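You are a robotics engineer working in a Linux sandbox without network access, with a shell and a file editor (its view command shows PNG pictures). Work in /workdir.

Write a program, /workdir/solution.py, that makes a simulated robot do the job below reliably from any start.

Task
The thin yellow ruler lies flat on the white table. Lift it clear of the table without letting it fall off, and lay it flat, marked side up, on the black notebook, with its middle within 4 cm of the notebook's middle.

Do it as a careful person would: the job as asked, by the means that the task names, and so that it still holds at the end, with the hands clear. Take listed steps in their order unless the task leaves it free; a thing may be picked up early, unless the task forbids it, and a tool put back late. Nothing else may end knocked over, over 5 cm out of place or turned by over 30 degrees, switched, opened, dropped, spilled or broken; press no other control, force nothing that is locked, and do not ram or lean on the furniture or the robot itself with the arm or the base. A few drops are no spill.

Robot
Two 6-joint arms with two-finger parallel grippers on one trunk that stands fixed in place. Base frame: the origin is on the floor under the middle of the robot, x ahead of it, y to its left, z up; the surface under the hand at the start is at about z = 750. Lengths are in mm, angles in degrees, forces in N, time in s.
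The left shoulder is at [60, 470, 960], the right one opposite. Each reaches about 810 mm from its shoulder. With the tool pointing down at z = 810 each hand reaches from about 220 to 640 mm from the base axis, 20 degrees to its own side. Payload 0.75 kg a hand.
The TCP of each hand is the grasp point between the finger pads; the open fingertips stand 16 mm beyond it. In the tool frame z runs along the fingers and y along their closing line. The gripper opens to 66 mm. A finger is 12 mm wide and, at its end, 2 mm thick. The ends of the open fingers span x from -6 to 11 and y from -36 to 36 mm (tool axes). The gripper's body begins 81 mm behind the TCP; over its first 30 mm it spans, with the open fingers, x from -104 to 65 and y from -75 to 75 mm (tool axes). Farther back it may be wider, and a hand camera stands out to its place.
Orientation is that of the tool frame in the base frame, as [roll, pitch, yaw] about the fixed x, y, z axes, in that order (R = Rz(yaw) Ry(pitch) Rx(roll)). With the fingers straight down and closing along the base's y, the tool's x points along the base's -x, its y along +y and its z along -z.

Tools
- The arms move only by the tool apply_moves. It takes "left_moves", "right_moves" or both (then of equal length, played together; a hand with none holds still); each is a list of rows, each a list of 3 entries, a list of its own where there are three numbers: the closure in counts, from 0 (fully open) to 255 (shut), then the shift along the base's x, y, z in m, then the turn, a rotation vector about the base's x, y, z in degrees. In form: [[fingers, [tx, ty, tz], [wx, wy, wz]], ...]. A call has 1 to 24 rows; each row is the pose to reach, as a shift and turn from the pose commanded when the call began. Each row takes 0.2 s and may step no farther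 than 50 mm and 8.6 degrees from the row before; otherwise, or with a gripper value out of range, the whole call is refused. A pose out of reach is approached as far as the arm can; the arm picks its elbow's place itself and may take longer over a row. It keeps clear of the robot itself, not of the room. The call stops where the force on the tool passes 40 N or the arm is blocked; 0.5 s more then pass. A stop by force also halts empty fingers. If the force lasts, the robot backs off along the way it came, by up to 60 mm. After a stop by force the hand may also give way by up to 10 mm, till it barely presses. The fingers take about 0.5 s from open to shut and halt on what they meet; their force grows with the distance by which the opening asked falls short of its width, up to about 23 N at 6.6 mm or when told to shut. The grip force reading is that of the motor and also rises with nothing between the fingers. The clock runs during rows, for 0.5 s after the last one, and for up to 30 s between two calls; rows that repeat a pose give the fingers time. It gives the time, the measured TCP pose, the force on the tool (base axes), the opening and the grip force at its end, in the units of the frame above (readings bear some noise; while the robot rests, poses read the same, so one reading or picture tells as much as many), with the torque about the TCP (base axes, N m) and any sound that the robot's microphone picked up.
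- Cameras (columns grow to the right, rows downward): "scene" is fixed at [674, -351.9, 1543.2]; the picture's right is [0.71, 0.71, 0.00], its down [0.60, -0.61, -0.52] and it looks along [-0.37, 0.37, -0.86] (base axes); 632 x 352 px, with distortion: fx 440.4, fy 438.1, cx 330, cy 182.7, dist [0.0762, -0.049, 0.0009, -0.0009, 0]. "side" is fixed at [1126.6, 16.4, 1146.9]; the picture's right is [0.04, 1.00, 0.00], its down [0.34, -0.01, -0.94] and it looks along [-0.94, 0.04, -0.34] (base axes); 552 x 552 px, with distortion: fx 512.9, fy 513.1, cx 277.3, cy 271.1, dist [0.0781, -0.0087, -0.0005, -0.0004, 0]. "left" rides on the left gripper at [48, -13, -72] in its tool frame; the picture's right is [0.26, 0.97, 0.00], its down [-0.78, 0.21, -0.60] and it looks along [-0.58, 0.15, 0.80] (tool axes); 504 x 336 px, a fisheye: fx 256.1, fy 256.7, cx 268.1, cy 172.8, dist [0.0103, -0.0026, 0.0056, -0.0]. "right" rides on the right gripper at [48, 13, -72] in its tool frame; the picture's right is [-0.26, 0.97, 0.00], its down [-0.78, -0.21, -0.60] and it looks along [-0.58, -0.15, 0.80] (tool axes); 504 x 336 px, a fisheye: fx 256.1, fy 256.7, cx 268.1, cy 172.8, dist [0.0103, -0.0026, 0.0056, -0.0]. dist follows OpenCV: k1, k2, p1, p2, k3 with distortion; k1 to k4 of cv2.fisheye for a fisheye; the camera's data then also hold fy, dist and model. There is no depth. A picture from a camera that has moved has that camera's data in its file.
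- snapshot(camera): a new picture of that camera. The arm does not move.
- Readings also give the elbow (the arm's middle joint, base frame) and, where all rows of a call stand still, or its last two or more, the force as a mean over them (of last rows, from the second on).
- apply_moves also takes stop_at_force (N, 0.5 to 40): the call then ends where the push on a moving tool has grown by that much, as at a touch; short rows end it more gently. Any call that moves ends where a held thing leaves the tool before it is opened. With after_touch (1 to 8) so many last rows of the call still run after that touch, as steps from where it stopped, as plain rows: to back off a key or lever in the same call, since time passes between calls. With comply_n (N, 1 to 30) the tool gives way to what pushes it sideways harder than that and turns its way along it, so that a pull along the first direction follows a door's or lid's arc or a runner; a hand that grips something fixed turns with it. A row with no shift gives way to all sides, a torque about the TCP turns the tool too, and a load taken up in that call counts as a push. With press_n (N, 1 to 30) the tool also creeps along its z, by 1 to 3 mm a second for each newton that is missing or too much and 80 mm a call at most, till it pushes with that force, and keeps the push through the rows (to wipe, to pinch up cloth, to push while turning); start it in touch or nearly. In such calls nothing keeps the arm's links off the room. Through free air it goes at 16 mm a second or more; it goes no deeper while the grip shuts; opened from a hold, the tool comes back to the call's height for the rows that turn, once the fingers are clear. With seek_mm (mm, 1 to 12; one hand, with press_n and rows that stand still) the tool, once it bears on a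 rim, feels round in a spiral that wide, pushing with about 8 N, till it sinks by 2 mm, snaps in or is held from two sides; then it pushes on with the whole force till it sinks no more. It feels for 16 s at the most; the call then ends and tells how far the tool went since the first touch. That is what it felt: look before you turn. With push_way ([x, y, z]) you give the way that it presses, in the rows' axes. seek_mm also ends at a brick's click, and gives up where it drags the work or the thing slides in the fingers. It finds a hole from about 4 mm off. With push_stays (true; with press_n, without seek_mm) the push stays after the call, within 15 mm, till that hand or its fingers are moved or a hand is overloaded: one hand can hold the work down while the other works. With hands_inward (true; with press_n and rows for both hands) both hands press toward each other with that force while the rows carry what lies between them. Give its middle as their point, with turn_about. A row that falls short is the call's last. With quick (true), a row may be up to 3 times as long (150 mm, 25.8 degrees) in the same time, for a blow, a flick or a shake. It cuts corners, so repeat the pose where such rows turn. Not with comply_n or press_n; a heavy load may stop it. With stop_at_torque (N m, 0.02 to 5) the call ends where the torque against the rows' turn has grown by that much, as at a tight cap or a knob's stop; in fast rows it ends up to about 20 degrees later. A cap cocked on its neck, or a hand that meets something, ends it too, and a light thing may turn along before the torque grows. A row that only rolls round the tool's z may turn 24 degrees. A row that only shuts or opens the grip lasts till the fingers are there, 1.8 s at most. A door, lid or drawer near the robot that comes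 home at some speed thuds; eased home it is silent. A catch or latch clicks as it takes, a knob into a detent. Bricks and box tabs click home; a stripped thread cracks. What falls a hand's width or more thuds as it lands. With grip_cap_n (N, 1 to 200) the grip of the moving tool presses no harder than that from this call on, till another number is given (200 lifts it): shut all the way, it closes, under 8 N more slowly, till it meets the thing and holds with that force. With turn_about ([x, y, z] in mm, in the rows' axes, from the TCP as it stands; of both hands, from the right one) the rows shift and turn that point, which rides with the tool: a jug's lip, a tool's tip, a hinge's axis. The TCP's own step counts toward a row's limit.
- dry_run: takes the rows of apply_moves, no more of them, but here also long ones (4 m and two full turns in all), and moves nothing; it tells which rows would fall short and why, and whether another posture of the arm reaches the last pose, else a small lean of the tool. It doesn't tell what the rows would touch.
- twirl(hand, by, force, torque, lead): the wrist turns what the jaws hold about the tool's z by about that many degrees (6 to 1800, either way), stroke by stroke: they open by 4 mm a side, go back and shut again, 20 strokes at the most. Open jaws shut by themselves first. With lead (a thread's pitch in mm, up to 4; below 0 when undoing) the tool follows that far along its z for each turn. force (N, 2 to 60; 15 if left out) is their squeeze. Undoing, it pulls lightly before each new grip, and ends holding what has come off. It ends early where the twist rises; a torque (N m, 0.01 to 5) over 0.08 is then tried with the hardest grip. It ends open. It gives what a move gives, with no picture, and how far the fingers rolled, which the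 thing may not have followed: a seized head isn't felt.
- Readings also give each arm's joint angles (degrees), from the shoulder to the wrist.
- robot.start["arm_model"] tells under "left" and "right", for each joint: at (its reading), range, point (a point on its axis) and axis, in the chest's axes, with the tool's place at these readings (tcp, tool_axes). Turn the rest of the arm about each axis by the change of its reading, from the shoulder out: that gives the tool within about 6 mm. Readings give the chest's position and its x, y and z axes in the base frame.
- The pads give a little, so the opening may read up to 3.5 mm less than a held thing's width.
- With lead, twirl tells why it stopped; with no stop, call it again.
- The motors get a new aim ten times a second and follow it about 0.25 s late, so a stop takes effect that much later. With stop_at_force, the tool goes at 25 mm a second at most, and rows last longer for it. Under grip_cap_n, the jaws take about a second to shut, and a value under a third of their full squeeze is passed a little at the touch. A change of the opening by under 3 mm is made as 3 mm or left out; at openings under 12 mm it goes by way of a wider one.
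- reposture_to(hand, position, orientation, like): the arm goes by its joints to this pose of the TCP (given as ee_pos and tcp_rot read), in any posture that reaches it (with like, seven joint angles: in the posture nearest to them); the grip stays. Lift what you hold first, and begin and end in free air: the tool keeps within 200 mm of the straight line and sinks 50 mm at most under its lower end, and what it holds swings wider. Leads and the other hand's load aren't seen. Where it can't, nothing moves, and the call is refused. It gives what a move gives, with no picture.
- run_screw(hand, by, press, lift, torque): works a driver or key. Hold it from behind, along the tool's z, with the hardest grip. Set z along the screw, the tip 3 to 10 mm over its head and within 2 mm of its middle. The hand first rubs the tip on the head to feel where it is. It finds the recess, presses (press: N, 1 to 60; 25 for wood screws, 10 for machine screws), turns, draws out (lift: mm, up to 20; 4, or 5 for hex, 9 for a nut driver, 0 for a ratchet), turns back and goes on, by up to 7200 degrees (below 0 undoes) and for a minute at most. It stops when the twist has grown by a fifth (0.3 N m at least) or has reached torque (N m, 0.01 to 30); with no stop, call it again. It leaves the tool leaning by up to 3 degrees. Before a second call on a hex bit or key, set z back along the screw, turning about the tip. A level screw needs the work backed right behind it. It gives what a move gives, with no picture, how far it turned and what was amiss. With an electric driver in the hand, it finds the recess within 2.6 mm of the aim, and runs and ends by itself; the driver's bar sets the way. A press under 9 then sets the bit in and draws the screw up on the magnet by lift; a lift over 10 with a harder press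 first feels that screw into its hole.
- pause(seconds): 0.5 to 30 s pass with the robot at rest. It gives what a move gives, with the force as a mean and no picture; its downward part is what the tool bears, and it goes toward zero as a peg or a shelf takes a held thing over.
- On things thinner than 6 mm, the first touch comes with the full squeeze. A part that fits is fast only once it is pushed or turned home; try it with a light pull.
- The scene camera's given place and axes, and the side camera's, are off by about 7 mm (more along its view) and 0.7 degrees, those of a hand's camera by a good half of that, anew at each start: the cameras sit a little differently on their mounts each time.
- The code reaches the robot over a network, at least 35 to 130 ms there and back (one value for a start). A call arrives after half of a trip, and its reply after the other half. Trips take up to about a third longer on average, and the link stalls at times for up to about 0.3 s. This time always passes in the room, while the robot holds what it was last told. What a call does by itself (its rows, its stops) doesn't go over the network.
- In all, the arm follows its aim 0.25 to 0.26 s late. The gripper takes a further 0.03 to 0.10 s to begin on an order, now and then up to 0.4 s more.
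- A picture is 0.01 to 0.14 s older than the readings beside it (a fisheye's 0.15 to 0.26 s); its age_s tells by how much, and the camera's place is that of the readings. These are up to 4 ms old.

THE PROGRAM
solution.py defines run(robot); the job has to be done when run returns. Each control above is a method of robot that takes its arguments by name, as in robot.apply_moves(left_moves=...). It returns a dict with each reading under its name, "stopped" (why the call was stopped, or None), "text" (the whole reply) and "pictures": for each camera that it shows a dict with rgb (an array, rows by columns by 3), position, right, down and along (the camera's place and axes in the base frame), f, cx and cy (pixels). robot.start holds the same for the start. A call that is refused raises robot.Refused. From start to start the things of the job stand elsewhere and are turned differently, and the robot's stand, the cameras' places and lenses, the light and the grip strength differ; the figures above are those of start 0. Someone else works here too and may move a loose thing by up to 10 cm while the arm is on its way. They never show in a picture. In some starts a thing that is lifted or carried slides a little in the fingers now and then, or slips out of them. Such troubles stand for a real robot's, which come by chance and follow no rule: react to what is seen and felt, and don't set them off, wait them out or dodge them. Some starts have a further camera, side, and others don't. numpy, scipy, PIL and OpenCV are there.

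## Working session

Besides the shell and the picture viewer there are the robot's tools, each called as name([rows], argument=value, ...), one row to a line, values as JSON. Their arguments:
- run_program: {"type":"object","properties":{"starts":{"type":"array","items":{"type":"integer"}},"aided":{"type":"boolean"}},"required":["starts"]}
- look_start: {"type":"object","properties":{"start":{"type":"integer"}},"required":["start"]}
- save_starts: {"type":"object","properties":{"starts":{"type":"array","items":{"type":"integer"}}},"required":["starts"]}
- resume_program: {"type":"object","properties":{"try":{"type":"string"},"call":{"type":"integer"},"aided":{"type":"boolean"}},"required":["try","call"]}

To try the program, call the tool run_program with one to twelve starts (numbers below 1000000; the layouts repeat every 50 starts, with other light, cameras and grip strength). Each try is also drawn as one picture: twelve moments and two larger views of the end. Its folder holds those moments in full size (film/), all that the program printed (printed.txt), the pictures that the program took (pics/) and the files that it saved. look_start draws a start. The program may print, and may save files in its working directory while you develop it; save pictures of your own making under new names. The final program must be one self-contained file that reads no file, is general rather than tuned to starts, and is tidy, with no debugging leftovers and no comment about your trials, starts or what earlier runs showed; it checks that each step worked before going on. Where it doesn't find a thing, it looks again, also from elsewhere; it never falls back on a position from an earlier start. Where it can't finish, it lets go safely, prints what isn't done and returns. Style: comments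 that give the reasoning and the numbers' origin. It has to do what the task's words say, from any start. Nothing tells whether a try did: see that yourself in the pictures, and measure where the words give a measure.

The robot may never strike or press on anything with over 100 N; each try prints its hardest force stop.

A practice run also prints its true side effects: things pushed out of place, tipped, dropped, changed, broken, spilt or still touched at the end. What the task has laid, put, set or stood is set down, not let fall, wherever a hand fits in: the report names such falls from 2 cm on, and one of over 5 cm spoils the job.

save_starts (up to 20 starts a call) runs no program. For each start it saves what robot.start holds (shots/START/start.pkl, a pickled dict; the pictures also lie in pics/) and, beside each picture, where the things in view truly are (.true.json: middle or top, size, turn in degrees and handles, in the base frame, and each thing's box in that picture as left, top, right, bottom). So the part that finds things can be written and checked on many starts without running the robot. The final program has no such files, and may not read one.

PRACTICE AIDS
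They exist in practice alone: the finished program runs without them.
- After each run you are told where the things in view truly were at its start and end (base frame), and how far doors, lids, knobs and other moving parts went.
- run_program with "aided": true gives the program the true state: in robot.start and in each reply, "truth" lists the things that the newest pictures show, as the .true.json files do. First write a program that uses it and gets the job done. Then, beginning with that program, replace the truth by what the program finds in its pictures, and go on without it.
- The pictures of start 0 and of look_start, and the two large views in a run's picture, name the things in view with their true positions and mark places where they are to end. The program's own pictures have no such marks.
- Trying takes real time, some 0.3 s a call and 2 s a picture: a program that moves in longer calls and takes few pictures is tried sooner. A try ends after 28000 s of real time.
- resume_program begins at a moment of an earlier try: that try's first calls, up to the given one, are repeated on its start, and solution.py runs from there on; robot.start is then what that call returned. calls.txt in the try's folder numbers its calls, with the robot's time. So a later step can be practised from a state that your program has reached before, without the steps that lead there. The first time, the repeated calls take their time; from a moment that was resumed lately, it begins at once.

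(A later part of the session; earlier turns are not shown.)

```bash
cd /workdir; ls; cat build.sh; wc -l src/*.py dev/*.py; cat dev/summ.sh
```

```text
build.sh
dev
pics
runs
shots
solution.py
src
start0
view
#!/bin/sh
# ./build.sh [dev files...]  -> solution.py
cat src/*.py "$@" > solution.py && python3 -c "import ast;ast.parse(open('solution.py').read())"
   61 src/10_geometry.py
  223 src/20_vision.py
  175 src/30_arm.py
  181 src/40_plan.py
  218 src/50_job.py
   20 dev/an2.py
   27 dev/cam.py
  249 dev/core.py
   55 dev/debug.py
   23 dev/e1.py
   34 dev/e2.py
   18 dev/e3.py
   26 dev/e4.py
   50 dev/exp_common.py
   25 dev/kin.py
   40 dev/lib0.py
   11 dev/mont.py
    9 dev/pic.py
   14 dev/sheet.py
   19 dev/t_band.py
    7 dev/t_close.py
   23 dev/t_det.py
   23 dev/t_fit.py
   21 dev/t_plan.py
   19 dev/t_slack.py
   19 dev/t_w.py
   10 dev/tab.py
   12 dev/v1.py
 1612 total
#!/bin/sh
# dev/summ.sh RUN [pattern]
for d in $(ls -d runs/$1_* | sort -V); do echo "== $d"; grep -E "${2:-touch|STOP|Trouble|None|plan}" $d/log.txt | cut -c1-${3:-140}; done
```

```bash
cd /workdir; cat src/10_geometry.py src/20_vision.py
```

```text
"""Lay the yellow ruler on the black notebook.

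The ruler is about 3 mm thick, enough to be pinched by its long edges if both
fingertips touch the table. So the hand is levelled from its own picture of the
ruler, feels for the table, pinches, and carries the ruler low. Where no arm
reaches both things, one arm first sets the ruler down within the other's reach.
Every round starts with a fresh look, so a slip or a moved thing is simply dealt
with in the next round. Lengths are in mm, angles in degrees, in the base frame.
"""
from collections import namedtuple

import cv2
import numpy as np
from scipy import ndimage
from scipy.optimize import least_squares
from scipy.spatial.transform import Rotation

TABLE_Z = 750.0                 # from the robot's description; the hands feel for the exact height
RULER = (312.0, 34.0, 2.6)      # length, width and thickness of the things, as measured
BOOK = (210.0, 155.0, 13.0)
RULER_FACE = (312.0, 32.8, 0.0)                         # the part that shows yellow; the sides lie in shade
UP = np.array([0.0, 0.0, 1.0])


def turn(rotvec):
    return Rotation.from_rotvec(rotvec, degrees=True).as_matrix()


def turn_between(a, b):
    """The rotation vector, in base axes, that takes the axes a to the axes b."""
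    return Rotation.from_matrix(b @ a.T).as_rotvec(degrees=True)


def way(heading):
    """The level unit vector(s) of a heading about z."""
    a = np.radians(heading)
    return np.stack([np.cos(a), np.sin(a), np.zeros_like(a)], -1)


def heading_of(vector):
    return np.degrees(np.arctan2(vector[..., 1], vector[..., 0]))


def wrap(angle, period=360.0):
    return (angle + period / 2) % period - period / 2


def apart(a, b):
    """Distance as seen from above."""
    return np.linalg.norm((a - b)[..., :2], axis=-1)


def ramp(value, low, high):
    return np.clip((value - low) / (high - low), 0, 1)


def tool_axes(heading, lean):
    """Fingers down, closing across the heading, the tips leaning forward along it."""
    return turn([0, 0, heading]) @ turn([0, -lean, 0]) @ np.diag([-1.0, 1.0, -1.0])


# ---------------------------------------------------------------- seeing

# The part of the table plane that an arm can reach, with half a ruler to spare.
AREA = np.array([[120.0, -560.0], [900.0, 640.0]])
CELL = 4.0


class View:
    """One picture with its camera, the colours scaled so that the table is white (1, 1, 1)."""

    def __init__(self, picture, tcp=None):
        self.tcp = tcp                                  # only for a camera that rides on a hand
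        self.place = np.array(picture["position"], float)
        axes = np.column_stack([picture["right"], picture["down"], picture["along"]])
        self.axes = Rotation.from_matrix(axes).as_matrix()
        self.focal = np.array([picture["f"], picture.get("fy", picture["f"])])
        self.centre = np.array([picture["cx"], picture["cy"]])
        self.dist = np.r_[picture.get("dist", []), np.zeros(5)]
        self.fisheye = picture.get("model") == "fisheye"
        self.rgb = np.asarray(picture["rgb"], np.float32)
        top, seen = self.from_above(TABLE_Z)
        # The table is the largest thing that is bright in all three colours.
        colours = top[seen] if seen.any() else self.rgb.reshape(-1, 3)
        low, high = np.percentile(colours.min(1), [80, 97])
        white = np.median(colours[(colours.min(1) >= low) & (colours.min(1) <= high)], axis=0)
        self.rgb = self.rgb / np.maximum(white, 1)

    def pixels(self, points):
        x, y, z = np.moveaxis((points - self.place) @ self.axes, -1, 0)
        k = self.dist
        if self.fisheye:
            r = np.hypot(x, y) + 1e-9
            t = np.arctan2(r, z)
            gain = t * np.polyval([k[3], k[2], k[1], k[0], 1], np.minimum(t * t, 2.5)) / r
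            u, v = x * gain, y * gain
        else:
            x, y = x / np.maximum(z, 1), y / np.maximum(z, 1)
            r2 = np.minimum(x * x + y * y, 1.5)         # the polynomial only holds near the picture
            gain = np.polyval([k[4], k[1], k[0], 1], r2)
            u = x * gain + 2 * k[2] * x * y + k[3] * (r2 + 2 * x * x)
            v = y * gain + 2 * k[3] * x * y + k[2] * (r2 + 2 * y * y)
        return np.stack([u, v], -1) * self.focal + self.centre

    def shows(self, uv):
        rows, columns = self.rgb.shape[:2]
        return ((uv >= 2) & (uv <= [columns - 3, rows - 3])).all(-1)

    def from_above(self, z):
        """The picture redrawn on the level plane at z (rows along x), and which cells it covers."""
        points = area_points(z)
        uv = self.pixels(points).astype(np.float32)
        top = cv2.remap(self.rgb, uv[..., 0], uv[..., 1], cv2.INTER_LINEAR)
        seen = self.shows(uv)
        if self.tcp is not None:
            # At a grazing angle, a hand's few degrees of error distort the plane beyond use.
            seen &= apart(points, self.place) < 3 * (self.place[2] - z)
        return top, seen


def area_points(z):
    x, y = np.meshgrid(*(np.arange(low, high, CELL) for low, high in AREA.T), indexing="ij")
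    return np.stack([x, y, np.full(x.shape, z)], -1)


def yellowness(rgb):
    """About 0.7 on the ruler, 0 on anything grey; the green term keeps red and orange low."""
    return np.minimum(rgb[..., 0], 1.15 * rgb[..., 1]) - rgb[..., 2]


def colour_classes(top, seen):
    """Soft maps of yellow, of other strong colours, of table white and of black."""
    most, least = top.max(-1), top.min(-1)
    lit = ramp(most, 0.25, 0.4) * seen
    share = yellowness(top) / np.maximum(most, 0.1)
    yellow = lit * ramp(share, 0.2, 0.45) * ramp(top[..., 1] / np.maximum(top[..., 0], 0.1), 0.6, 0.7)
    colourful = lit * ramp(1 - least / np.maximum(most, 0.1), 0.35, 0.5)
    white = seen * ramp(least, 0.4, 0.7) * (1 - ramp(share, 0.08, 0.2))
    black = seen * (1 - ramp(most, 0.3, 0.55))
    return yellow, np.maximum(colourful - yellow, 0), white, black


def box_mask(size, heading, grow=0.0):
    """A turned rectangle on the grid of the view from above."""
    half = int((np.hypot(size[0], size[1]) / 2 + 1.5 * abs(grow)) / CELL) + 2
    x, y = np.mgrid[-half:half + 1, -half:half + 1] * CELL
    c, s, _ = way(heading)
    beyond = np.maximum(np.abs(x * c + y * s) - size[0] / 2, np.abs(y * c - x * s) - size[1] / 2)
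    return beyond.astype(np.float32)


def match_box(inner, rim, size, z, count):
    """The best places for a rectangle with a high mean of `inner` in it and of `rim` round it.

    What is hidden or out of the picture counts as nothing either way, so a thing is
    still found where an arm covers part of it. Gives (score, middle, heading) tuples.
    """
    headings = np.arange(0, 180, 4.0)
    scores = []
    for heading in headings:
        beyond = box_mask(size, heading, 20)
        score = 0
        for image, mask in ((inner, beyond < -1), (rim, (beyond > 3) & (beyond < 18))):
            kernel = mask.astype(np.float32) / mask.sum()
            score = score + cv2.filter2D(image.astype(np.float32), -1, kernel, borderType=cv2.BORDER_CONSTANT)
        scores.append(score)
    best, which = np.max(scores, 0), np.argmax(scores, 0)
    points, found = area_points(z), []
    for _ in range(count):
        cell = np.unravel_index(best.argmax(), best.shape)
        found.append((best[cell], points[cell], headings[which[cell]]))
        best[apart(points, points[cell]) < 50] = -np.inf
    return found


def box_axes(pose):
    """A pose is the middle of the top face, the heading, and the tilts about the base's x and y."""
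    return turn([pose[4], pose[5], 0]) @ turn([0, 0, pose[3]])


def box_outline(size):
    """Points round a box's top in its own frame, their outward normals, and the side of each."""
    points, normals, sides = [], [], []
    for side, (axis, sign) in enumerate([(0, 1), (0, -1), (1, 1), (1, -1)]):
        half = size[1 - axis] / 2 - 3                   # the corners are blurred
        count = int(np.clip(half, 24, 80))
        normal = sign * np.eye(3)[axis]
        points.append(normal * size[axis] / 2 + np.outer(np.linspace(-half, half, count), np.eye(3)[1 - axis]))
        normals.append(np.tile(normal, (count, 1)))
        sides.append(np.full(count, side))
    return np.vstack(points), np.vstack(normals), np.concatenate(sides)


def fit_box(view, image, size, pose):
    """Fit a box's outline to the edges where `image` falls off outward, to a fraction of a pixel.

    Gives the pose and the share of each side (front end, rear end, left, right) that was found.
    """
    local, normals, sides = box_outline(size)
    # A seventh number lets blur swell or shrink the outline, which would otherwise pass for a tilt.
    prior = pose = np.r_[pose, 0.0]
    if view.tcp is None:                                # a fixed camera is off by about 7 mm and 0.7 degrees
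        sigma, reaches = np.array([20, 20, 8, 5, 1.5, 1.5, 0.3]), (8, 4, 2)
    else:                                               # a hand by up to 6 degrees
        sigma, reaches = np.array([30, 30, 10, 8, 4, 4, 0.3]), (20, 10, 5, 2.5, 2)
    for reach in reaches:
        # Where a side face is turned to the camera, its lower edge forms the outline.
        facing = ((view.place - pose[:3]) @ box_axes(pose) - local) * normals
        rim = local - np.outer(facing.sum(1) > 0, UP) * size[2]

        def project(p, shift=0.0):
            return view.pixels(p[:3] + (rim + p[6] * normals + shift) @ box_axes(p).T)

        uv = project(pose)
        along = project(pose, np.cross(UP, normals)) - uv
        out = along[:, ::-1] * [1, -1] / (np.linalg.norm(along, axis=1, keepdims=True) + 1e-9)
        out *= np.sign(((project(pose, normals) - uv) * out).sum(1, keepdims=True))
        steps = np.arange(-reach - 2, reach + 2.1, 0.5)
        line = uv[:, None] + steps[:, None] * out[:, None]
        profile = ndimage.map_coordinates(image, [line[..., 1], line[..., 0]], order=1, mode="nearest")
        fall = -ndimage.gaussian_filter1d(profile, 2.0, axis=1, order=1, mode="nearest") * view.shows(line)
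        k = fall[:, 4:-4].argmax(1) + 4
        a, b, c = (fall[np.arange(len(k)), k + d] for d in (-1, 0, 1))
        # A full step of 0.7 falls by about 0.1 a sample; grain stays under 0.01.
        good = (b > 0.018) & (b >= a) & (b >= c) & (a > 0) & (c > 0)
        edge = uv + out * (steps[k] + 0.25 * (a - c) / np.minimum(a - 2 * b + c, -1e-9))[:, None]

        def misses(p):
            return ((project(p) - edge) * out).sum(1)

        def residuals(p):                               # Cauchy loss: fingers and glare make false edges
            miss = misses(p)[good] / max(0.3, reach / 6)
            return np.r_[np.sign(miss) * np.sqrt(np.log1p(miss ** 2)), (p - prior) / sigma]

        pose = least_squares(residuals, pose, x_scale=sigma, max_nfev=20).x
    hit = good & (np.abs(misses(pose)) < 1.2)
    return pose[:6], np.array([hit[sides == side].mean() for side in range(4)])


# middle, heading: where the thing is in the base frame, as well as this camera can tell.
# pose: the fit in the camera's own, slightly wrong, idea of that frame. sides: see fit_box.
Sighting = namedtuple("Sighting", "middle heading pose sides view")


def sighting(view, pose, sides, z):
    if view.tcp is None:                                # from afar, the known height beats the fitted one
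        middle = view.place + (pose[:3] - view.place) * (z - view.place[2]) / (pose[2] - view.place[2])
    else:                                               # the thing lies level, so its tilt is the hand's error
        middle = view.tcp + (pose[:3] - view.tcp) @ turn([pose[4], pose[5], 0])
    return Sighting(middle, pose[3], pose, sides, view)


def fit_ruler(view, guess):
    """The ruler near a guessed pose; None unless an end and a good part of both edges show."""
    pose, sides = fit_box(view, yellowness(view.rgb), RULER_FACE, guess)
    return sighting(view, pose, sides, guess[2]) if sides[:2].max() > 0.5 and sides[2:].min() > 0.2 else None


def find_ruler(view, z):
    """The ruler, anywhere with its top at about z, or None."""
    yellow, other, white, _ = colour_classes(*view.from_above(z))
    # Yellow stripes in a cloth lose by the colours beside them.
    for score, middle, heading in match_box(yellow - other - 0.7 * white, -(yellow + 2 * other), RULER, z, 2):
        if score > 0.12:
            found = fit_ruler(view, [*middle, heading, 0, 0])
            if found:
                return found
    return None


def find_book(view):
    """The notebook; None unless three sides show, as two don't tell its length from its width."""
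    z = TABLE_Z + BOOK[2]
    yellow, other, white, black = colour_classes(*view.from_above(z))
    darkness = -np.minimum(view.rgb.min(-1), 1)
    found = []
    for score, middle, heading in match_box(0.3 * black - white - other, white, BOOK, z, 3):
        if score > 0.3:
            pose, sides = fit_box(view, darkness, BOOK, [*middle, heading, 0, 0])
            if np.sort(sides)[1] > 0.3 and sides.mean() > 0.5 and np.hypot(*pose[4:]) < 12:
                found.append((score + sides.mean(), sighting(view, pose, sides, z)))
    return max(found, key=lambda entry: entry[0])[1] if found else None
```

```bash
cd /workdir; cat src/30_arm.py src/40_plan.py
```

```text
# ---------------------------------------------------------------- moving

JOINTS = [0, 1, 3, 4, 5, 6]     # the third of the seven readings is a dummy
# Friction keeps each joint about this far behind its command (measured in free air).
# At the shoulder that is 13 mm either way, a third of the carrying height.
DEAD_BAND = np.array([0.12, 1.35, 0.45, 0.15, 0.22, 0.2])
FULL_OPENING = 66.0


class Arm:
    """One arm. Every move starts from the measured pose and allows for the joints' dead bands."""

    def __init__(self, robot, side):
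        self.robot, self.side, self.reading = robot, side, robot.start
        model, chest = robot.start["arm_model"][side], np.array(robot.start["chest position"])
        self.home = np.array(model["at"])[JOINTS]
        self.pivots = np.array(model["point"])[JOINTS] + chest
        hinges = np.array(model["axis"])[JOINTS]
        self.hinges = hinges / np.linalg.norm(hinges, axis=1, keepdims=True)
        self.home_tcp = np.array(model["tcp"]) + chest
        self.home_axes = Rotation.from_matrix(np.array(model["tool_axes"]).T).as_matrix()
        self.shoulder, elbow, wrist = self.pivots[[1, 2, 4]]
        self.upper_arm, self.forearm, self.hand = np.linalg.norm(
            [elbow - self.shoulder, wrist - elbow, self.home_tcp - wrist], axis=1)
        self.slack = np.zeros(6)                        # how far each joint's command is ahead of it
        self.opening = FULL_OPENING                     # as commanded

    @property
    def tcp(self):
        return np.array(self.reading[self.side + "_ee_pos"], float)

    @property
    def axes(self):
        return Rotation.from_euler("xyz", self.reading[self.side + "_tcp_rot"], degrees=True).as_matrix()

    @property
    def width(self):
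        return self.reading[self.side + "_gripper_width"]

    @property
    def closure(self):
        return round(255 * (1 - self.opening / FULL_OPENING))

    @property
    def joints(self):
        return self.solve(self.tcp, self.axes, np.array(self.reading[self.side + "_joint angles"])[JOINTS])

    def bearing(self, tcp, axes):
        """The heading of the arm's plane with the tool at this pose."""
        return heading_of(tcp - self.hand * axes[:, 2] - self.shoulder)

    def forward(self, q):
        """TCP, tool axes and Jacobian (per degree) at the joint angles q."""
        axes, shift, pivots, hinges = np.eye(3), np.zeros(3), [], []
        for step, pivot, hinge in zip(turn(self.hinges * (q - self.home)[:, None]), self.pivots, self.hinges):
            pivots.append(axes @ pivot + shift)
            hinges.append(axes @ hinge)
            shift = shift + axes @ (pivot - step @ pivot)
            axes = axes @ step
        tcp = axes @ self.home_tcp + shift
        jacobian = np.hstack([np.radians(np.cross(hinges, tcp - np.array(pivots))), hinges]).T
        return tcp, axes @ self.home_axes, jacobian

    def solve(self, tcp, axes, q):
        """Joint angles near q for a pose, drawn in toward the shoulder if it is out of reach."""
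        wrist = tcp - self.hand * axes[:, 2] - self.shoulder
        longest = self.upper_arm + self.forearm - 4     # just short of a straight elbow
        tcp = tcp - wrist * max(0, 1 - longest / np.linalg.norm(wrist))
        for _ in range(60):
            at, at_axes, jacobian = self.forward(q)
            error = np.r_[tcp - at, turn_between(at_axes, axes)]
            if np.abs(error).max() < 0.01:
                break
            step = np.linalg.solve(jacobian.T @ jacobian + 0.01 * np.eye(6), jacobian.T @ error)
            q = q + step * min(1, 15 / (np.abs(step).max() + 1e-9))
        return q

    def send(self, rows, **options):
        self.reading = self.robot.apply_moves(**{self.side + "_moves": rows}, **options)
        if self.reading["stopped"]:                     # the robot has dropped its command's lead
            self.slack = np.zeros(6)
        return self.reading["stopped"]

    def follow(self, path):
        """Run through a list of joint angles. Gives the reason if the robot stopped on the way."""
        q, slack = self.joints, self.slack
        commands = [q + slack]
        for q_next in path:
            # A joint that sets off gets its whole dead band, but not at once for a mere wobble.
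            slack = np.clip(slack + 6 * (q_next - q), -DEAD_BAND, DEAD_BAND)
            q, last = q_next, commands[-1]
            (p0, a0, _), (p1, a1, _) = self.forward(last), self.forward(q + slack)
            # A row may step 50 mm and 8.6 degrees.
            pieces = int(max(np.linalg.norm(p1 - p0) / 44, np.linalg.norm(turn_between(a0, a1)) / 7.5)) + 1
            commands += list(np.linspace(last, q + slack, pieces + 1)[1:])
        poses = [self.forward(command)[:2] for command in commands]
        for first in range(0, len(poses) - 1, 24):
            (p0, a0), *rest = poses[first:first + 25]
            if self.send([[self.closure, ((p - p0) / 1000).tolist(), turn_between(a0, a).tolist()] for p, a in rest]):
                return self.reading["stopped"]
        self.slack = np.clip(commands[-1] - self.joints, -DEAD_BAND, DEAD_BAND)
        return None

    def move(self, tcp, axes, step=15.0, within=6.0):
        """Go straight to a pose, `step` mm a row; go again if friction left the TCP off its place."""
        for _ in range(3):
            start, start_axes, q = self.tcp, self.axes, self.joints
            rotation = turn_between(start_axes, axes)
            count = int(max(np.linalg.norm(tcp - start) / step, np.linalg.norm(rotation) / 4)) + 1
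            path = []
            for t in np.linspace(0, 1, count + 1)[1:]:
                q = self.solve(start + t * (tcp - start), turn(t * rotation) @ start_axes, q)
                path.append(q)
            stopped = self.follow(path + [q])           # the last row lets the arm settle
            if stopped or np.linalg.norm(self.tcp - self.forward(q)[0]) < within:
                break
        return stopped

    def travel(self, tcp, axes):
        """Go a long way by the joints, which keeps the wrist from flipping, in an upward arc."""
        bearing = wrap(self.bearing(tcp, axes) - self.bearing(self.home_tcp, self.home_axes))
        twist = wrap(heading_of(-axes[:, 0]) - self.bearing(tcp, axes)) \
            - wrap(heading_of(-self.home_axes[:, 0]) - self.bearing(self.home_tcp, self.home_axes))
        seed = self.home + np.array([bearing / self.hinges[0, 2], 0, 0, 0, 0, twist / self.hinges[5, 2]])
        start, goal = self.joints, self.solve(tcp, axes, seed)
        way_length = np.linalg.norm(tcp - self.tcp)
        count = int(max(np.abs(goal - start).max() / 6, way_length / 30)) + 2
        t = np.linspace(0, 1, count + 1)[1:]
        path = start + np.outer(t, goal - start)
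        path[:, 1] -= min(6, way_length / 50) * np.sin(np.pi * t)
        return self.follow([*path, goal])

    def stay(self, rows, **options):
        return self.send([[self.closure, [0, 0, 0], [0, 0, 0]]] * rows, **options)

    def set_opening(self, opening):
        self.opening = opening
        return self.stay(3)

    def creep(self, force):
        """Press downward for a while; gives how far the tool sank."""
        before, joints = self.tcp, self.joints
        descent = self.solve(before - 5 * UP, self.axes, joints) - joints
        if not self.stay(12, press_n=force, push_way=[0, 0, -1]):
            self.slack = np.clip(6 * descent, -DEAD_BAND, DEAD_BAND)
        return before[2] - self.tcp[2]

    def touch_down(self, expected):
        """Creep down until the tool bears lightly on something; False if it sinks far past the height expected.

        Friction blurs the force reading, so the sign of a touch is a call that gets no deeper. A
        call at 4 N lowers the command by about 25 mm, so two outlast the shoulder's dead band.
        Much more than 4 N would jam the fingertips on the table as they close.
        """
        self.creep(4)
        for _ in range(8):
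            if self.tcp[2] < expected - 25:
                break
            if self.creep(4) < 1:
                if self.tcp[2] < expected + 9:
                    return True
                stands = self.creep(8) < 1              # too high for a touch: is it only friction?
                self.creep(4)
                if stands:
                    return True
        return False

    def park(self):
        """Wait high at the arm's own side, out of the cameras' sight lines and the other arm's way."""
        outward = np.sign(self.shoulder[1])
        tcp = np.array([340.0, 400.0 * outward, 1010.0])
        if np.linalg.norm(self.tcp - tcp) > 40:
            self.travel(tcp, tool_axes(-30.0 * outward, 0))


# ---------------------------------------------------------------- planning

# The fingers may lean along the ruler and take it short of its middle; both add reach.
# lean: degrees from upright. short: mm from the ruler's middle back toward the hand.
# caution: 1 leaves room for a distant camera's error; 0 once things are measured from the hand.
Grasp = namedtuple("Grasp", "arm lean short caution", defaults=[1.0])
LEANS, SHORTS = (0, 10, 20, 28, 35), (-50, 0, 25, 50, 75)
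HEADINGS = np.arange(-180, 180, 10.0)
# A leg takes the ruler, held by `grasp` and pointing to `heading`, to `goal` and `goal_heading`.
Leg = namedtuple("Leg", "grasp heading goal goal_heading final")
OPENING = 58.0                  # 12 mm to spare on each side of the ruler, twice the arm's usual miss
TIP_REACH = 16.0                # the fingertips stand this far beyond the TCP
SHELF_X, SHELF_TOP = 180.0, 840.0                       # front and top of the board the arms stand on
CARRY = 36.0                    # clears the notebook by over 2 cm, yet a slip is only a short fall


def tip_in_tool(lean):
    """The lowest point of the fingertips: with a lean, their rear corner."""
    return np.array([2.5 + 6 * np.tanh(lean / 5), 0, TIP_REACH])


def least_x(heading):
    """How near the robot the middle of a carried ruler may come, for its end to miss the shelf."""
    along = np.abs(way(heading))
    return SHELF_X + 35 + (RULER[0] * along[..., 0] + RULER[1] * along[..., 1]) / 2


def strain(grasp, middle, heading):
    """How awkward the grasp is with the ruler at these poses; infinite where it can't be had."""
    arm, lean, caution = grasp.arm, np.radians(grasp.lean), grasp.caution
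    ahead = way(heading)
    tips = middle - grasp.short * ahead
    fingers = np.sin(lean) * ahead - np.cos(lean) * UP
    wrist = tips - (arm.hand + TIP_REACH) * fingers - arm.shoulder
    reach = np.linalg.norm(wrist, axis=-1)
    twist = wrap(heading - heading_of(wrist))
    bend = np.arccos(np.clip((arm.forearm ** 2 + reach ** 2 - arm.upper_arm ** 2) / (2 * arm.forearm * reach), -1, 1))
    slope = np.arcsin(wrist[..., 2] / reach) - bend
    # The sine of the angle by which the hand hangs below the forearm's line; at 0 the wrist flips.
    hang = np.sin(lean) * np.cos(np.radians(twist)) * np.sin(slope) + np.cos(lean) * np.cos(slope)
    spare = arm.upper_arm + arm.forearm - reach
    fine = (spare > 15 * caution) & (reach > 200 + 30 * caution)
    fine &= (hang > 0.15 + 0.1 * caution) & (np.abs(twist) < 140 - 10 * caution)
    # The rear corners of the gripper's body (65 mm back, 75 mm aside, 97 mm up the fingers).
    rear = tips - 97 * fingers - 65 * (np.cos(lean) * ahead + np.sin(lean) * UP)
    fine &= (rear[..., 0] - 75 * np.abs(ahead[..., 1]) > SHELF_X + 10 + 15 * caution) | (rear[..., 2] > SHELF_TOP + 5)
    return np.where(fine, ramp(spare, 45, 15) + 0.5 * ramp(hang, 0.45, 0.25), np.inf)


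def grasp_cost(grasp):
    """Upright at the middle is the surest hold: no torque, and the tips' whole width bears."""
    return (grasp.lean / 30) ** 2 + (grasp.short / 40) ** 2


def carry_path(grasp, start, heading, goal, goal_heading, step=110.0):
    """Poses of the ruler from start to goal. It turns the way that doesn't wind up the wrist."""
    bearings = heading_of(np.array([start, goal]) - grasp.arm.shoulder)
    swing = wrap(goal_heading - bearings[1]) - wrap(heading - bearings[0]) + wrap(bearings[1] - bearings[0])
    t = np.linspace(0, 1, int(max(apart(start, goal) / step, abs(swing) / (step / 3))) + 2)
    middles, headings = start + np.outer(t, goal - start), heading + t * swing
    middles[:, 0] = np.maximum(middles[:, 0], least_x(headings))
    middles[:, 2] = TABLE_Z + RULER[2] + CARRY
    return middles, headings


def can_carry(grasp, *ends):
    return np.isfinite(strain(grasp, *carry_path(grasp, *ends, step=25))).all()


def beyond_box(points, middle, heading, size):
    """How far the points lie outside a level rectangle (negative inside)."""
    offset = points - middle
    return np.maximum(np.abs(offset @ way(heading)) - size[0] / 2, np.abs(offset @ way(heading + 90)) - size[1] / 2)


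class Table:
    """A map from the picture that showed the ruler: the table's edges and the room between things."""

    def __init__(self, ruler, book):
        self.view = ruler.view
        self.shift = np.zeros(3)                        # from this picture's idea of places to the arm's
        top, seen = self.view.from_above(TABLE_Z)
        points, grey = area_points(TABLE_Z), top.min(-1)
        on_ruler = beyond_box(points, ruler.middle, ruler.heading, RULER) < 14
        on_book = beyond_box(points, book.middle, book.heading, BOOK) < 20
        # The robot stands square to the table, so the near and the right edge are the grid
        # lines, outward of both things, along which the most cells turn from dark to white.
        white = np.where(seen & ~on_ruler & ~on_book, ramp(grey, 0.4, 0.7), np.nan)
        self.corner = np.minimum(ruler.middle, book.middle)[:2] - 30        # where no edge shows
        for axis in (0, 1):
            lines = np.arange(*AREA[:, axis], CELL)
            rise = np.nansum(np.roll(white, -3, axis) - np.roll(white, 3, axis), 1 - axis)
            rise = ndimage.uniform_filter1d(rise, 5) * (lines < self.corner[axis] + 30)
            if rise.max() * CELL > 40:
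                self.corner[axis] = lines[rise.argmax()]
        # Shadows are soft, but even a white cloth has a hem darker than what lies beside it.
        hems = ndimage.grey_closing(grey, 5) - grey > 0.07
        bare = seen & (grey > 0.5) & (top.max(-1) - grey < 0.2) & ~hems | on_ruler
        outside = self.inland(points) < 16              # the ruler's ends may stick out there
        # The bare patch round the ruler, or else the largest; narrow gaps in a hem don't link patches.
        patches, count = ndimage.label(ndimage.binary_erosion(bare & ~outside, iterations=3))
        weights = 1 + 1000 * (apart(points, ruler.middle) < 10) * ~on_book
        votes = np.bincount(patches.ravel(), weights.ravel(), count + 2)[1:]
        patch = ndimage.binary_dilation(patches == 1 + votes.argmax(), iterations=4)
        self.clearance = ndimage.distance_transform_edt(patch | outside) * CELL

    def inland(self, points):
        """How far the points are from the table's edges."""
        return ((points - self.shift)[..., :2] - self.corner).min(-1)

    def room(self, points):
        """How far the points are from anything but the ruler, or from what wasn't seen."""
        cells = ((points - self.shift)[..., :2] - AREA[0]) / CELL
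        return ndimage.map_coordinates(self.clearance, cells.reshape(-1, 2).T, order=1).reshape(cells.shape[:-1])


def pick_cost(grasp, middle, heading, book, table):
    """Both fingertips must come down on what the ruler lies on, not on a thing beside it or in the air."""
    tips = middle - grasp.short * way(heading) + np.outer([-1, 1], way(heading + 90)) * (OPENING / 2 + 3)
    cost = grasp_cost(grasp) + float(strain(grasp, middle, heading)) + 8 * ramp(table.inland(tips).min(), 30, 5)
    if beyond_box(middle, book.middle, book.heading, BOOK) > 0:
        cost += 5 * ramp(table.room(tips).min(), 10, 2)
    return cost


def book_costs(grasp, book, table):
    """The cost of laying the ruler on the notebook with this grasp, for each of HEADINGS."""
    fine = book.middle[0] + 10 * (1 - grasp.caution) > least_x(HEADINGS)
    if grasp.short:                                     # a push on an overhanging part would tip it
        fine &= table.inland(book.middle - grasp.short * way(HEADINGS)) > 30 + 15 * grasp.caution
    cost = np.where(fine, strain(grasp, book.middle, HEADINGS), np.inf)
    # Along the notebook the ruler has most support and doesn't cross the spiral.
    return cost + 0.6 * ramp(np.abs(wrap(HEADINGS - book.heading, 180)), 0, 40)


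def stopovers(table, book):
    """Poses on bare table with room for the ruler and the open fingers, and a cost for tight ones."""
    points = area_points(TABLE_Z + RULER[2])[::5, ::5].reshape(-1, 3)
    points = points[(table.room(points) > 50) & (table.inland(points) > 80)]
    middles, headings = np.repeat(points, len(HEADINGS), 0), np.tile(HEADINGS, len(points))
    stations = np.linspace(-0.5, 0.5, 13)
    spine = middles[:, None] + stations[:, None] * RULER[0] * way(headings)[:, None]
    room = np.minimum(table.room(spine), beyond_box(spine, book.middle, book.heading, BOOK))
    # The inner half needs room for the fingers as well as for the ruler.
    spare = (room - np.where(np.abs(stations) < 0.26, 45, 24)).min(1)
    keep = (spare > 0) & (middles[:, 0] > least_x(headings))
    tight = ramp(spare, 25, 0) + 0.3 * ramp(table.inland(spine).min(1), 20, -60)
    return middles[keep], headings[keep], tight[keep]


def plan(arms, middle, heading, book, table, held=None):
    """The first leg of the easiest way to the notebook: straight there, or by a stopover.

    With `held`, the ruler is already in that grasp. None if there is no way.
    """
    grasps = [Grasp(arm, lean, short) for arm in arms for lean in LEANS for short in SHORTS]
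    picks = [(held, heading, 0.0)] if held else [
        (g, h, pick_cost(g, middle, h, book, table)) for g in grasps for h in (heading, heading + 180)]
    middles, headings, onward = stopovers(table, book)
    # From a stopover, the cheapest last leg; the ruler may be taken from either end.
    last = np.full(len(middles), np.inf)
    for g in grasps:
        cost = grasp_cost(g) + book_costs(g, book, table).min()
        if np.isfinite(cost):
            last = np.minimum(last, cost + np.minimum(strain(g, middles, headings), strain(g, middles, headings + 180)))
    # A second pinch is a second chance to slip, and so is every stretch of way.
    onward = onward + last + 1.0 + (apart(middles, middle) + apart(middles, book.middle)) / 1000
    direct = apart(middle, book.middle) / 1000
    options = []
    for g, h, cost in picks:
        if np.isfinite(cost):
            for goals, goal_headings, costs, final in (
                    (np.tile(book.middle, (len(HEADINGS), 1)), HEADINGS, direct + book_costs(g, book, table), True),
                    (middles, headings, onward + strain(g, middles, headings), False)):
                costs = cost + costs + np.abs(wrap(goal_headings - h)) / 400
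                options += [(costs[k], Leg(g, h, goals[k], goal_headings[k], final))
                            for k in np.argsort(costs)[:12] if np.isfinite(costs[k])]
    for _, leg in sorted(options, key=lambda option: option[0]):
        if can_carry(leg.grasp, middle, leg.heading, leg.goal, leg.goal_heading):
            return leg
    return None
```

```bash
cd /workdir; cat src/50_job.py dev/debug.py
```

```text
# ---------------------------------------------------------------- the job

HOVER, LOW = 75.0, 14.0         # tip heights for the first and the last look; the hand judges height to 6 mm
# 10 mm under the ruler's width gives the full squeeze, yet a ruler that escapes isn't stood on edge.
PINCH = 24.0
ON_TARGET = 28.0                # the 40 mm allowed, less what a picture may misjudge
ROUNDS = 10


class Trouble(Exception):
    """A step didn't work. The hand lets go safely, and the next round starts with a fresh look."""


def tool_pose(grasp, middle, heading, tilt):
    """TCP and tool axes, as the arm reads them, that put the fingertips level with the ruler's underside."""
    axes = tool_axes(heading, grasp.lean)
    return middle - grasp.short * way(heading) - RULER[2] * UP - axes @ tip_in_tool(grasp.lean), tilt @ axes


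def tilt_of(seen):
    """By how much the hand's read axes are off, from a thing that lies level."""
    return turn([*np.clip(seen.pose[4:], -8, 8), 0])


def holds(arm):
    """Told to close further, the fingers stand at the ruler's width (the pads give up to 3.5 mm)."""
    return arm.opening == PINCH and RULER[1] - 4 < arm.width < RULER[1] + 2


class Load:
    """The ruler in a hand: where it sits in the fingers, and how to keep it level."""

    def __init__(self, grasp, middle, heading, tilt):
        self.grasp, self.arm = grasp, grasp.arm
        tcp, axes = self.arm.tcp, self.arm.axes
        # Its middle and axes in the tool frame; the fingers have centred it and turned it square.
        self.seat = axes.T @ tilt @ (middle - tcp) * [1, 0, 1]
        self.seat_axes = axes.T @ tilt @ turn([0, 0, heading_of(np.cross(axes[:, 1], UP))])
        # The hand's tilt error comes from the joints, so it turns with the arm's plane.
        self.error = turn_between(np.eye(3), tilt) @ turn([0, 0, self.arm.bearing(tcp, axes)])

    def tilt(self, tcp, axes):
        return turn(turn([0, 0, self.arm.bearing(tcp, axes)]) @ self.error)

    @property
    def middle(self):
        tcp, axes = self.arm.tcp, self.arm.axes
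        return tcp + self.tilt(tcp, axes).T @ axes @ self.seat

    @property
    def heading(self):
        return heading_of(self.arm.axes @ self.seat_axes[:, 0])

    def update(self, view):
        """See whether the ruler has slid or swung in the fingers."""
        tcp, axes = self.arm.tcp, self.arm.axes
        slope = turn_between(turn([0, 0, self.heading]), axes @ self.seat_axes)
        seen = fit_ruler(view, [*(tcp + axes @ self.seat), self.heading, *slope[:2]])
        if seen:
            self.seat, self.seat_axes = axes.T @ (seen.pose[:3] - tcp), axes.T @ box_axes(seen.pose)

    def move(self, middle, heading, step=15.0):
        level = turn([0, 0, heading]) @ self.seat_axes.T
        tcp = middle - level @ self.seat
        if self.arm.move(tcp, self.tilt(tcp, level) @ level, step):
            raise Trouble("the hand met something on the way")
        if not holds(self.arm):
            raise Trouble("the ruler slipped out of the fingers")


class Job:
    def __init__(self, robot):
        self.robot = robot
        self.arms = [Arm(robot, "left"), Arm(robot, "right")]
        self.fixed_cameras = [name for name in ("scene", "side") if name in robot.start["pictures"]]

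    def view(self, camera, tcp=None):
        return View(self.robot.snapshot(camera=camera)["pictures"][camera], tcp)

    def hand_view(self, arm):
        return self.view(arm.side, arm.tcp)

    def all_views(self):
        """Pictures from ever more places, each taken only when it is asked for."""
        for camera in self.fixed_cameras:
            yield self.view(camera)
        for x, y in ((380, 100), (330, 300), (300, -40), (450, 220)):
            for arm in self.arms:
                outward = np.sign(arm.shoulder[1])
                arm.travel(np.array([x, y * outward, 1060.0]), tool_axes(-30.0 * outward, -5))
                view = self.hand_view(arm)
                arm.park()
                yield view

    def survey(self):
        """The ruler and the notebook, from one picture if possible, with both hands out of the way."""
        for arm in self.arms:
            arm.park()
        ruler = book = None
        for count, view in enumerate(self.all_views(), 1):
            pair = find_ruler(view, TABLE_Z + RULER[2]), find_book(view)
            ruler, book = pair if all(pair) else (ruler or pair[0], book or pair[1])
            if all(pair) or ruler and book and count >= len(self.fixed_cameras):
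                break
        else:
            raise Trouble("the %s can't be seen" % ("notebook" if ruler else "ruler"))
        raised = sighting(ruler.view, ruler.pose, ruler.sides, TABLE_Z + BOOK[2] + RULER[2])
        return raised if beyond_box(raised.middle, book.middle, book.heading, BOOK) < 0 else ruler, book

    def line_up(self, grasp, middle, heading):
        """Bring the open fingers down astride the ruler, levelled and centred by the hand's own pictures."""
        arm, z, tilt, height, misses = grasp.arm, middle[2], np.eye(3), HOVER, 0
        arm.opening = OPENING
        arm.travel(*tool_pose(grasp, middle + height * UP, heading, tilt))
        for _ in range(9):
            seen = find_ruler(self.hand_view(arm), z)
            if seen is None:                            # glare moves with the camera, and height widens the view
                misses, height = misses + 1, HOVER + 40 * misses
                if misses > 3:
                    raise Trouble("the hand's camera doesn't find the ruler")
                arm.move(arm.tcp + 15 * UP, arm.axes)
                arm.move(*tool_pose(grasp, middle + height * UP + 25 * (-1) ** misses * way(heading), heading, tilt))
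                continue
            middle, heading, tilt = seen.middle, heading + wrap(seen.heading - heading, 180), tilt_of(seen)
            if not np.isfinite(strain(grasp, middle, heading)):
                raise Trouble("the ruler lies beyond this grasp's reach")
            tcp, axes = tool_pose(grasp, middle, heading, tilt)
            along, across, above = np.abs((arm.tcp - tcp) @ turn([0, 0, heading]))
            roll, _, yaw = np.abs(turn_between(axes, arm.axes) @ turn([0, 0, heading]))
            if height == LOW and along < 15 and across < 6 and roll < 1.5 and yaw < 4:
                return middle, heading, tilt
            if above < 30 and (across > 10 or yaw > 10):                    # don't sweep over the ruler
                arm.move(arm.tcp + 25 * UP, arm.axes)
            height = LOW if height < HOVER and across < 12 and yaw < 8 else 40.0
            arm.move(tcp + height * UP, axes)
        raise Trouble("the hand doesn't come to rest astride the ruler")

    def pick(self, grasp, middle, heading):
        """Feel for the surface on both sides of the ruler, pinch its edges and lift it straight up."""
        arm = grasp.arm
        middle, heading, tilt = self.line_up(grasp, middle, heading)
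        for _ in range(3):
            if not arm.touch_down(tool_pose(grasp, middle, heading, tilt)[0][2]):
                raise Trouble("the fingertips don't come down beside the ruler")
            if not arm.set_opening(PINCH):
                break
            arm.set_opening(OPENING)                    # a stop halts the fingers and may lift the hand
        if not holds(arm):
            raise Trouble("the fingers missed the ruler's edges")
        load = Load(grasp, middle, heading, tilt)
        load.move(np.r_[load.middle[:2], TABLE_Z + RULER[2] + CARRY], load.heading, step=8)
        return load

    def look_again(self, load):
        """Where the notebook is now, measured from the held ruler in the same picture; or None."""
        for camera in self.fixed_cameras:
            view = self.view(camera)
            ruler, book = find_ruler(view, load.middle[2]), find_book(view)
            if ruler and book:
                return book._replace(middle=book.middle + load.middle - ruler.middle)
        return None

    def carry(self, load, leg, book, table):
        """Take the ruler to its goal, following the notebook if it moves; gives the height to lay it at."""
        for _ in range(5):
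            leg = plan(self.arms, load.middle, load.heading, book, table, held=load.grasp) or leg
            middles, headings = carry_path(load.grasp, load.middle, load.heading, leg.goal, leg.goal_heading)
            for middle, heading in zip(middles[1:], headings[1:]):
                load.move(middle, heading)
                load.update(self.hand_view(load.arm))
            earlier, book = book, self.look_again(load) or book
            if apart(load.middle, book.middle) < 12 if leg.final else apart(earlier.middle, book.middle) < 30:
                break
        return TABLE_Z + RULER[2] + (BOOK[2] if leg.final else 0)

    def let_go(self, arm, expected=TABLE_Z + TIP_REACH):
        """Set down what the hand holds, open, and rise clear."""
        if holds(arm):
            arm.touch_down(expected)
        if arm.tcp[2] < TABLE_Z + 100:
            # Fingers that slide on the cover drag the notebook along, so they part only a little down there.
            arm.set_opening(max(arm.opening, RULER[1] + 12))
            arm.move(arm.tcp + 15 * UP, arm.axes, step=8)
            arm.opening = OPENING
            arm.move(np.r_[arm.tcp[:2], TABLE_Z + 120], arm.axes, step=25, within=15)

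    def do_leg(self, ruler, book):
        table = Table(ruler, book)
        leg = plan(self.arms, ruler.middle, ruler.heading, book, table)
        if leg is None:
            raise Trouble("no grasp within the arms' reach gets the ruler to the notebook")
        arm = leg.grasp.arm
        try:
            load = self.pick(leg.grasp._replace(caution=0.0), ruler.middle, leg.heading)
            if apart(load.middle, ruler.middle) < 45:   # else it was moved, and tells nothing of the camera
                table.shift = (load.middle - ruler.middle) * [1, 1, 0]
            z = self.carry(load, leg, book._replace(middle=book.middle + table.shift), table)
            load.move(np.r_[load.middle[:2], z + 10], load.heading, step=8)
            self.let_go(arm, arm.tcp[2] - (load.middle[2] - z))
        finally:
            self.let_go(arm)


def run(robot):
    job = Job(robot)
    for rounds_left in range(ROUNDS, -1, -1):
        try:
            ruler, book = job.survey()
            if apart(ruler.middle, book.middle) < ON_TARGET:
                print("Done: the ruler lies on the notebook.")
                return
            if rounds_left:
                job.do_leg(ruler, book)
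        except (Trouble, robot.Refused) as trouble:
            print("Trouble:", trouble)
    print("Not done: the ruler doesn't lie on the middle of the notebook.")


# ---- development only: logging wrappers (never part of the final program)
np.set_printoptions(precision=1, suppress=True, linewidth=220)
_T = {}
import builtins, pickle
_log = open('log.txt', 'w'); _moves = []
def print(*a):
    builtins.print(*a, file=_log, flush=True)
    if not str(a[0]).startswith(' ') or 'STOPPED' in str(a[0]): builtins.print(*a)
_run = run
def run(robot):
    class R:
        Refused = robot.Refused; start = robot.start
        def __getattr__(s, n): return getattr(robot, n)
        def apply_moves(s, **k):
            r = robot.apply_moves(**k); _moves.append((k, {a: b for a, b in r.items() if a not in ('pictures', 'text', 'truth')})); return r
    try: _run(R())
    finally: pickle.dump(({a: b for a, b in robot.start.items() if a != 'pictures'}, _moves), open('moves.pkl', 'wb'))
def _tr(n):
    t = _T.get(n)
    return '' if t is None else f"[T {n[0]} {t['centre']} y{t['yaw']} t{t['tilt']} z{t['foot_top_z']}]"
def _wrap(cls, name, after):
    f = getattr(cls, name) if not isinstance(cls, dict) else cls[name]
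    def g(*a, **k):
        r = f(*a, **k); after(r, *a, **k); return r
    if isinstance(cls, dict): cls[name] = g
    else: setattr(cls, name, g)
def _view(self, camera, tcp=None):
    r = self.robot.snapshot(camera=camera); _T.clear(); _T['cam'] = camera
    for t in r.get('truth', []): _T[t['name']] = t
    return View(r['pictures'][camera], tcp)
Job.view = _view
def _s(s): return 'None' if s is None else f"{s.middle} h{s.heading:.1f} tilt{s.pose[4:]} {(s.sides*9.9).astype(int)}"
_wrap(globals(), 'find_ruler', lambda r, v, z: print('  ruler', _T.get('cam'), _s(r), '' if v.tcp is None else f'tcp {v.tcp}', _tr('ruler')))
_wrap(globals(), 'find_book', lambda r, v: print('  book ', _T.get('cam'), _s(r), _tr('notebook')))
_wrap(globals(), 'plan', lambda l, *a, **k: print(' plan', 'None' if l is None else f"{l.grasp.arm.side} lean {l.grasp.lean} short {l.grasp.short} h {wrap(l.heading):.0f} -> {l.goal} {l.goal_heading} {'final' if l.final else 'stop'}"))
_wrap(Arm, 'send', lambda r, s, *a, **k: r and print('  STOPPED', r[:90], s.tcp, s.reading[s.side + '_contact_force']))
_td = Arm.touch_down
def _touch(s, e):
    zs = [s.tcp[2]]; f = s.send; p = s.tcp
    def g(*a, **k):
        r = f(*a, **k); zs.append(s.tcp[2]); return r
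    s.send = g
    try: r = _td(s, e)
    finally: del s.send
    print('  touch', r, np.array(zs), f'expected {e:.1f} drift {apart(p, s.tcp):.1f}', 'F', s.reading[s.side + '_contact_force']); return r
Arm.touch_down = _touch
_wrap(Arm, 'set_opening', lambda r, s, o: print(f'  opening {o} -> {s.width} z {s.tcp[2]} F', s.reading[s.side + '_contact_force'], 't', s.reading['time_s']))
_wrap(Load, 'move', lambda r, s, m, h, **k: print('  carried', s.middle, f'h{s.heading:.0f} miss', s.middle - m, 'w', s.arm.width))
_up = Load.update
def _update(s, v):
    a, b = s.seat, s.seat_axes; r = _up(s, v)
    print('  in hand', a, '->', s.seat, 'swing', turn_between(b, s.seat_axes), 'at', s.middle, _tr('ruler')); return r
Load.update = _update
```

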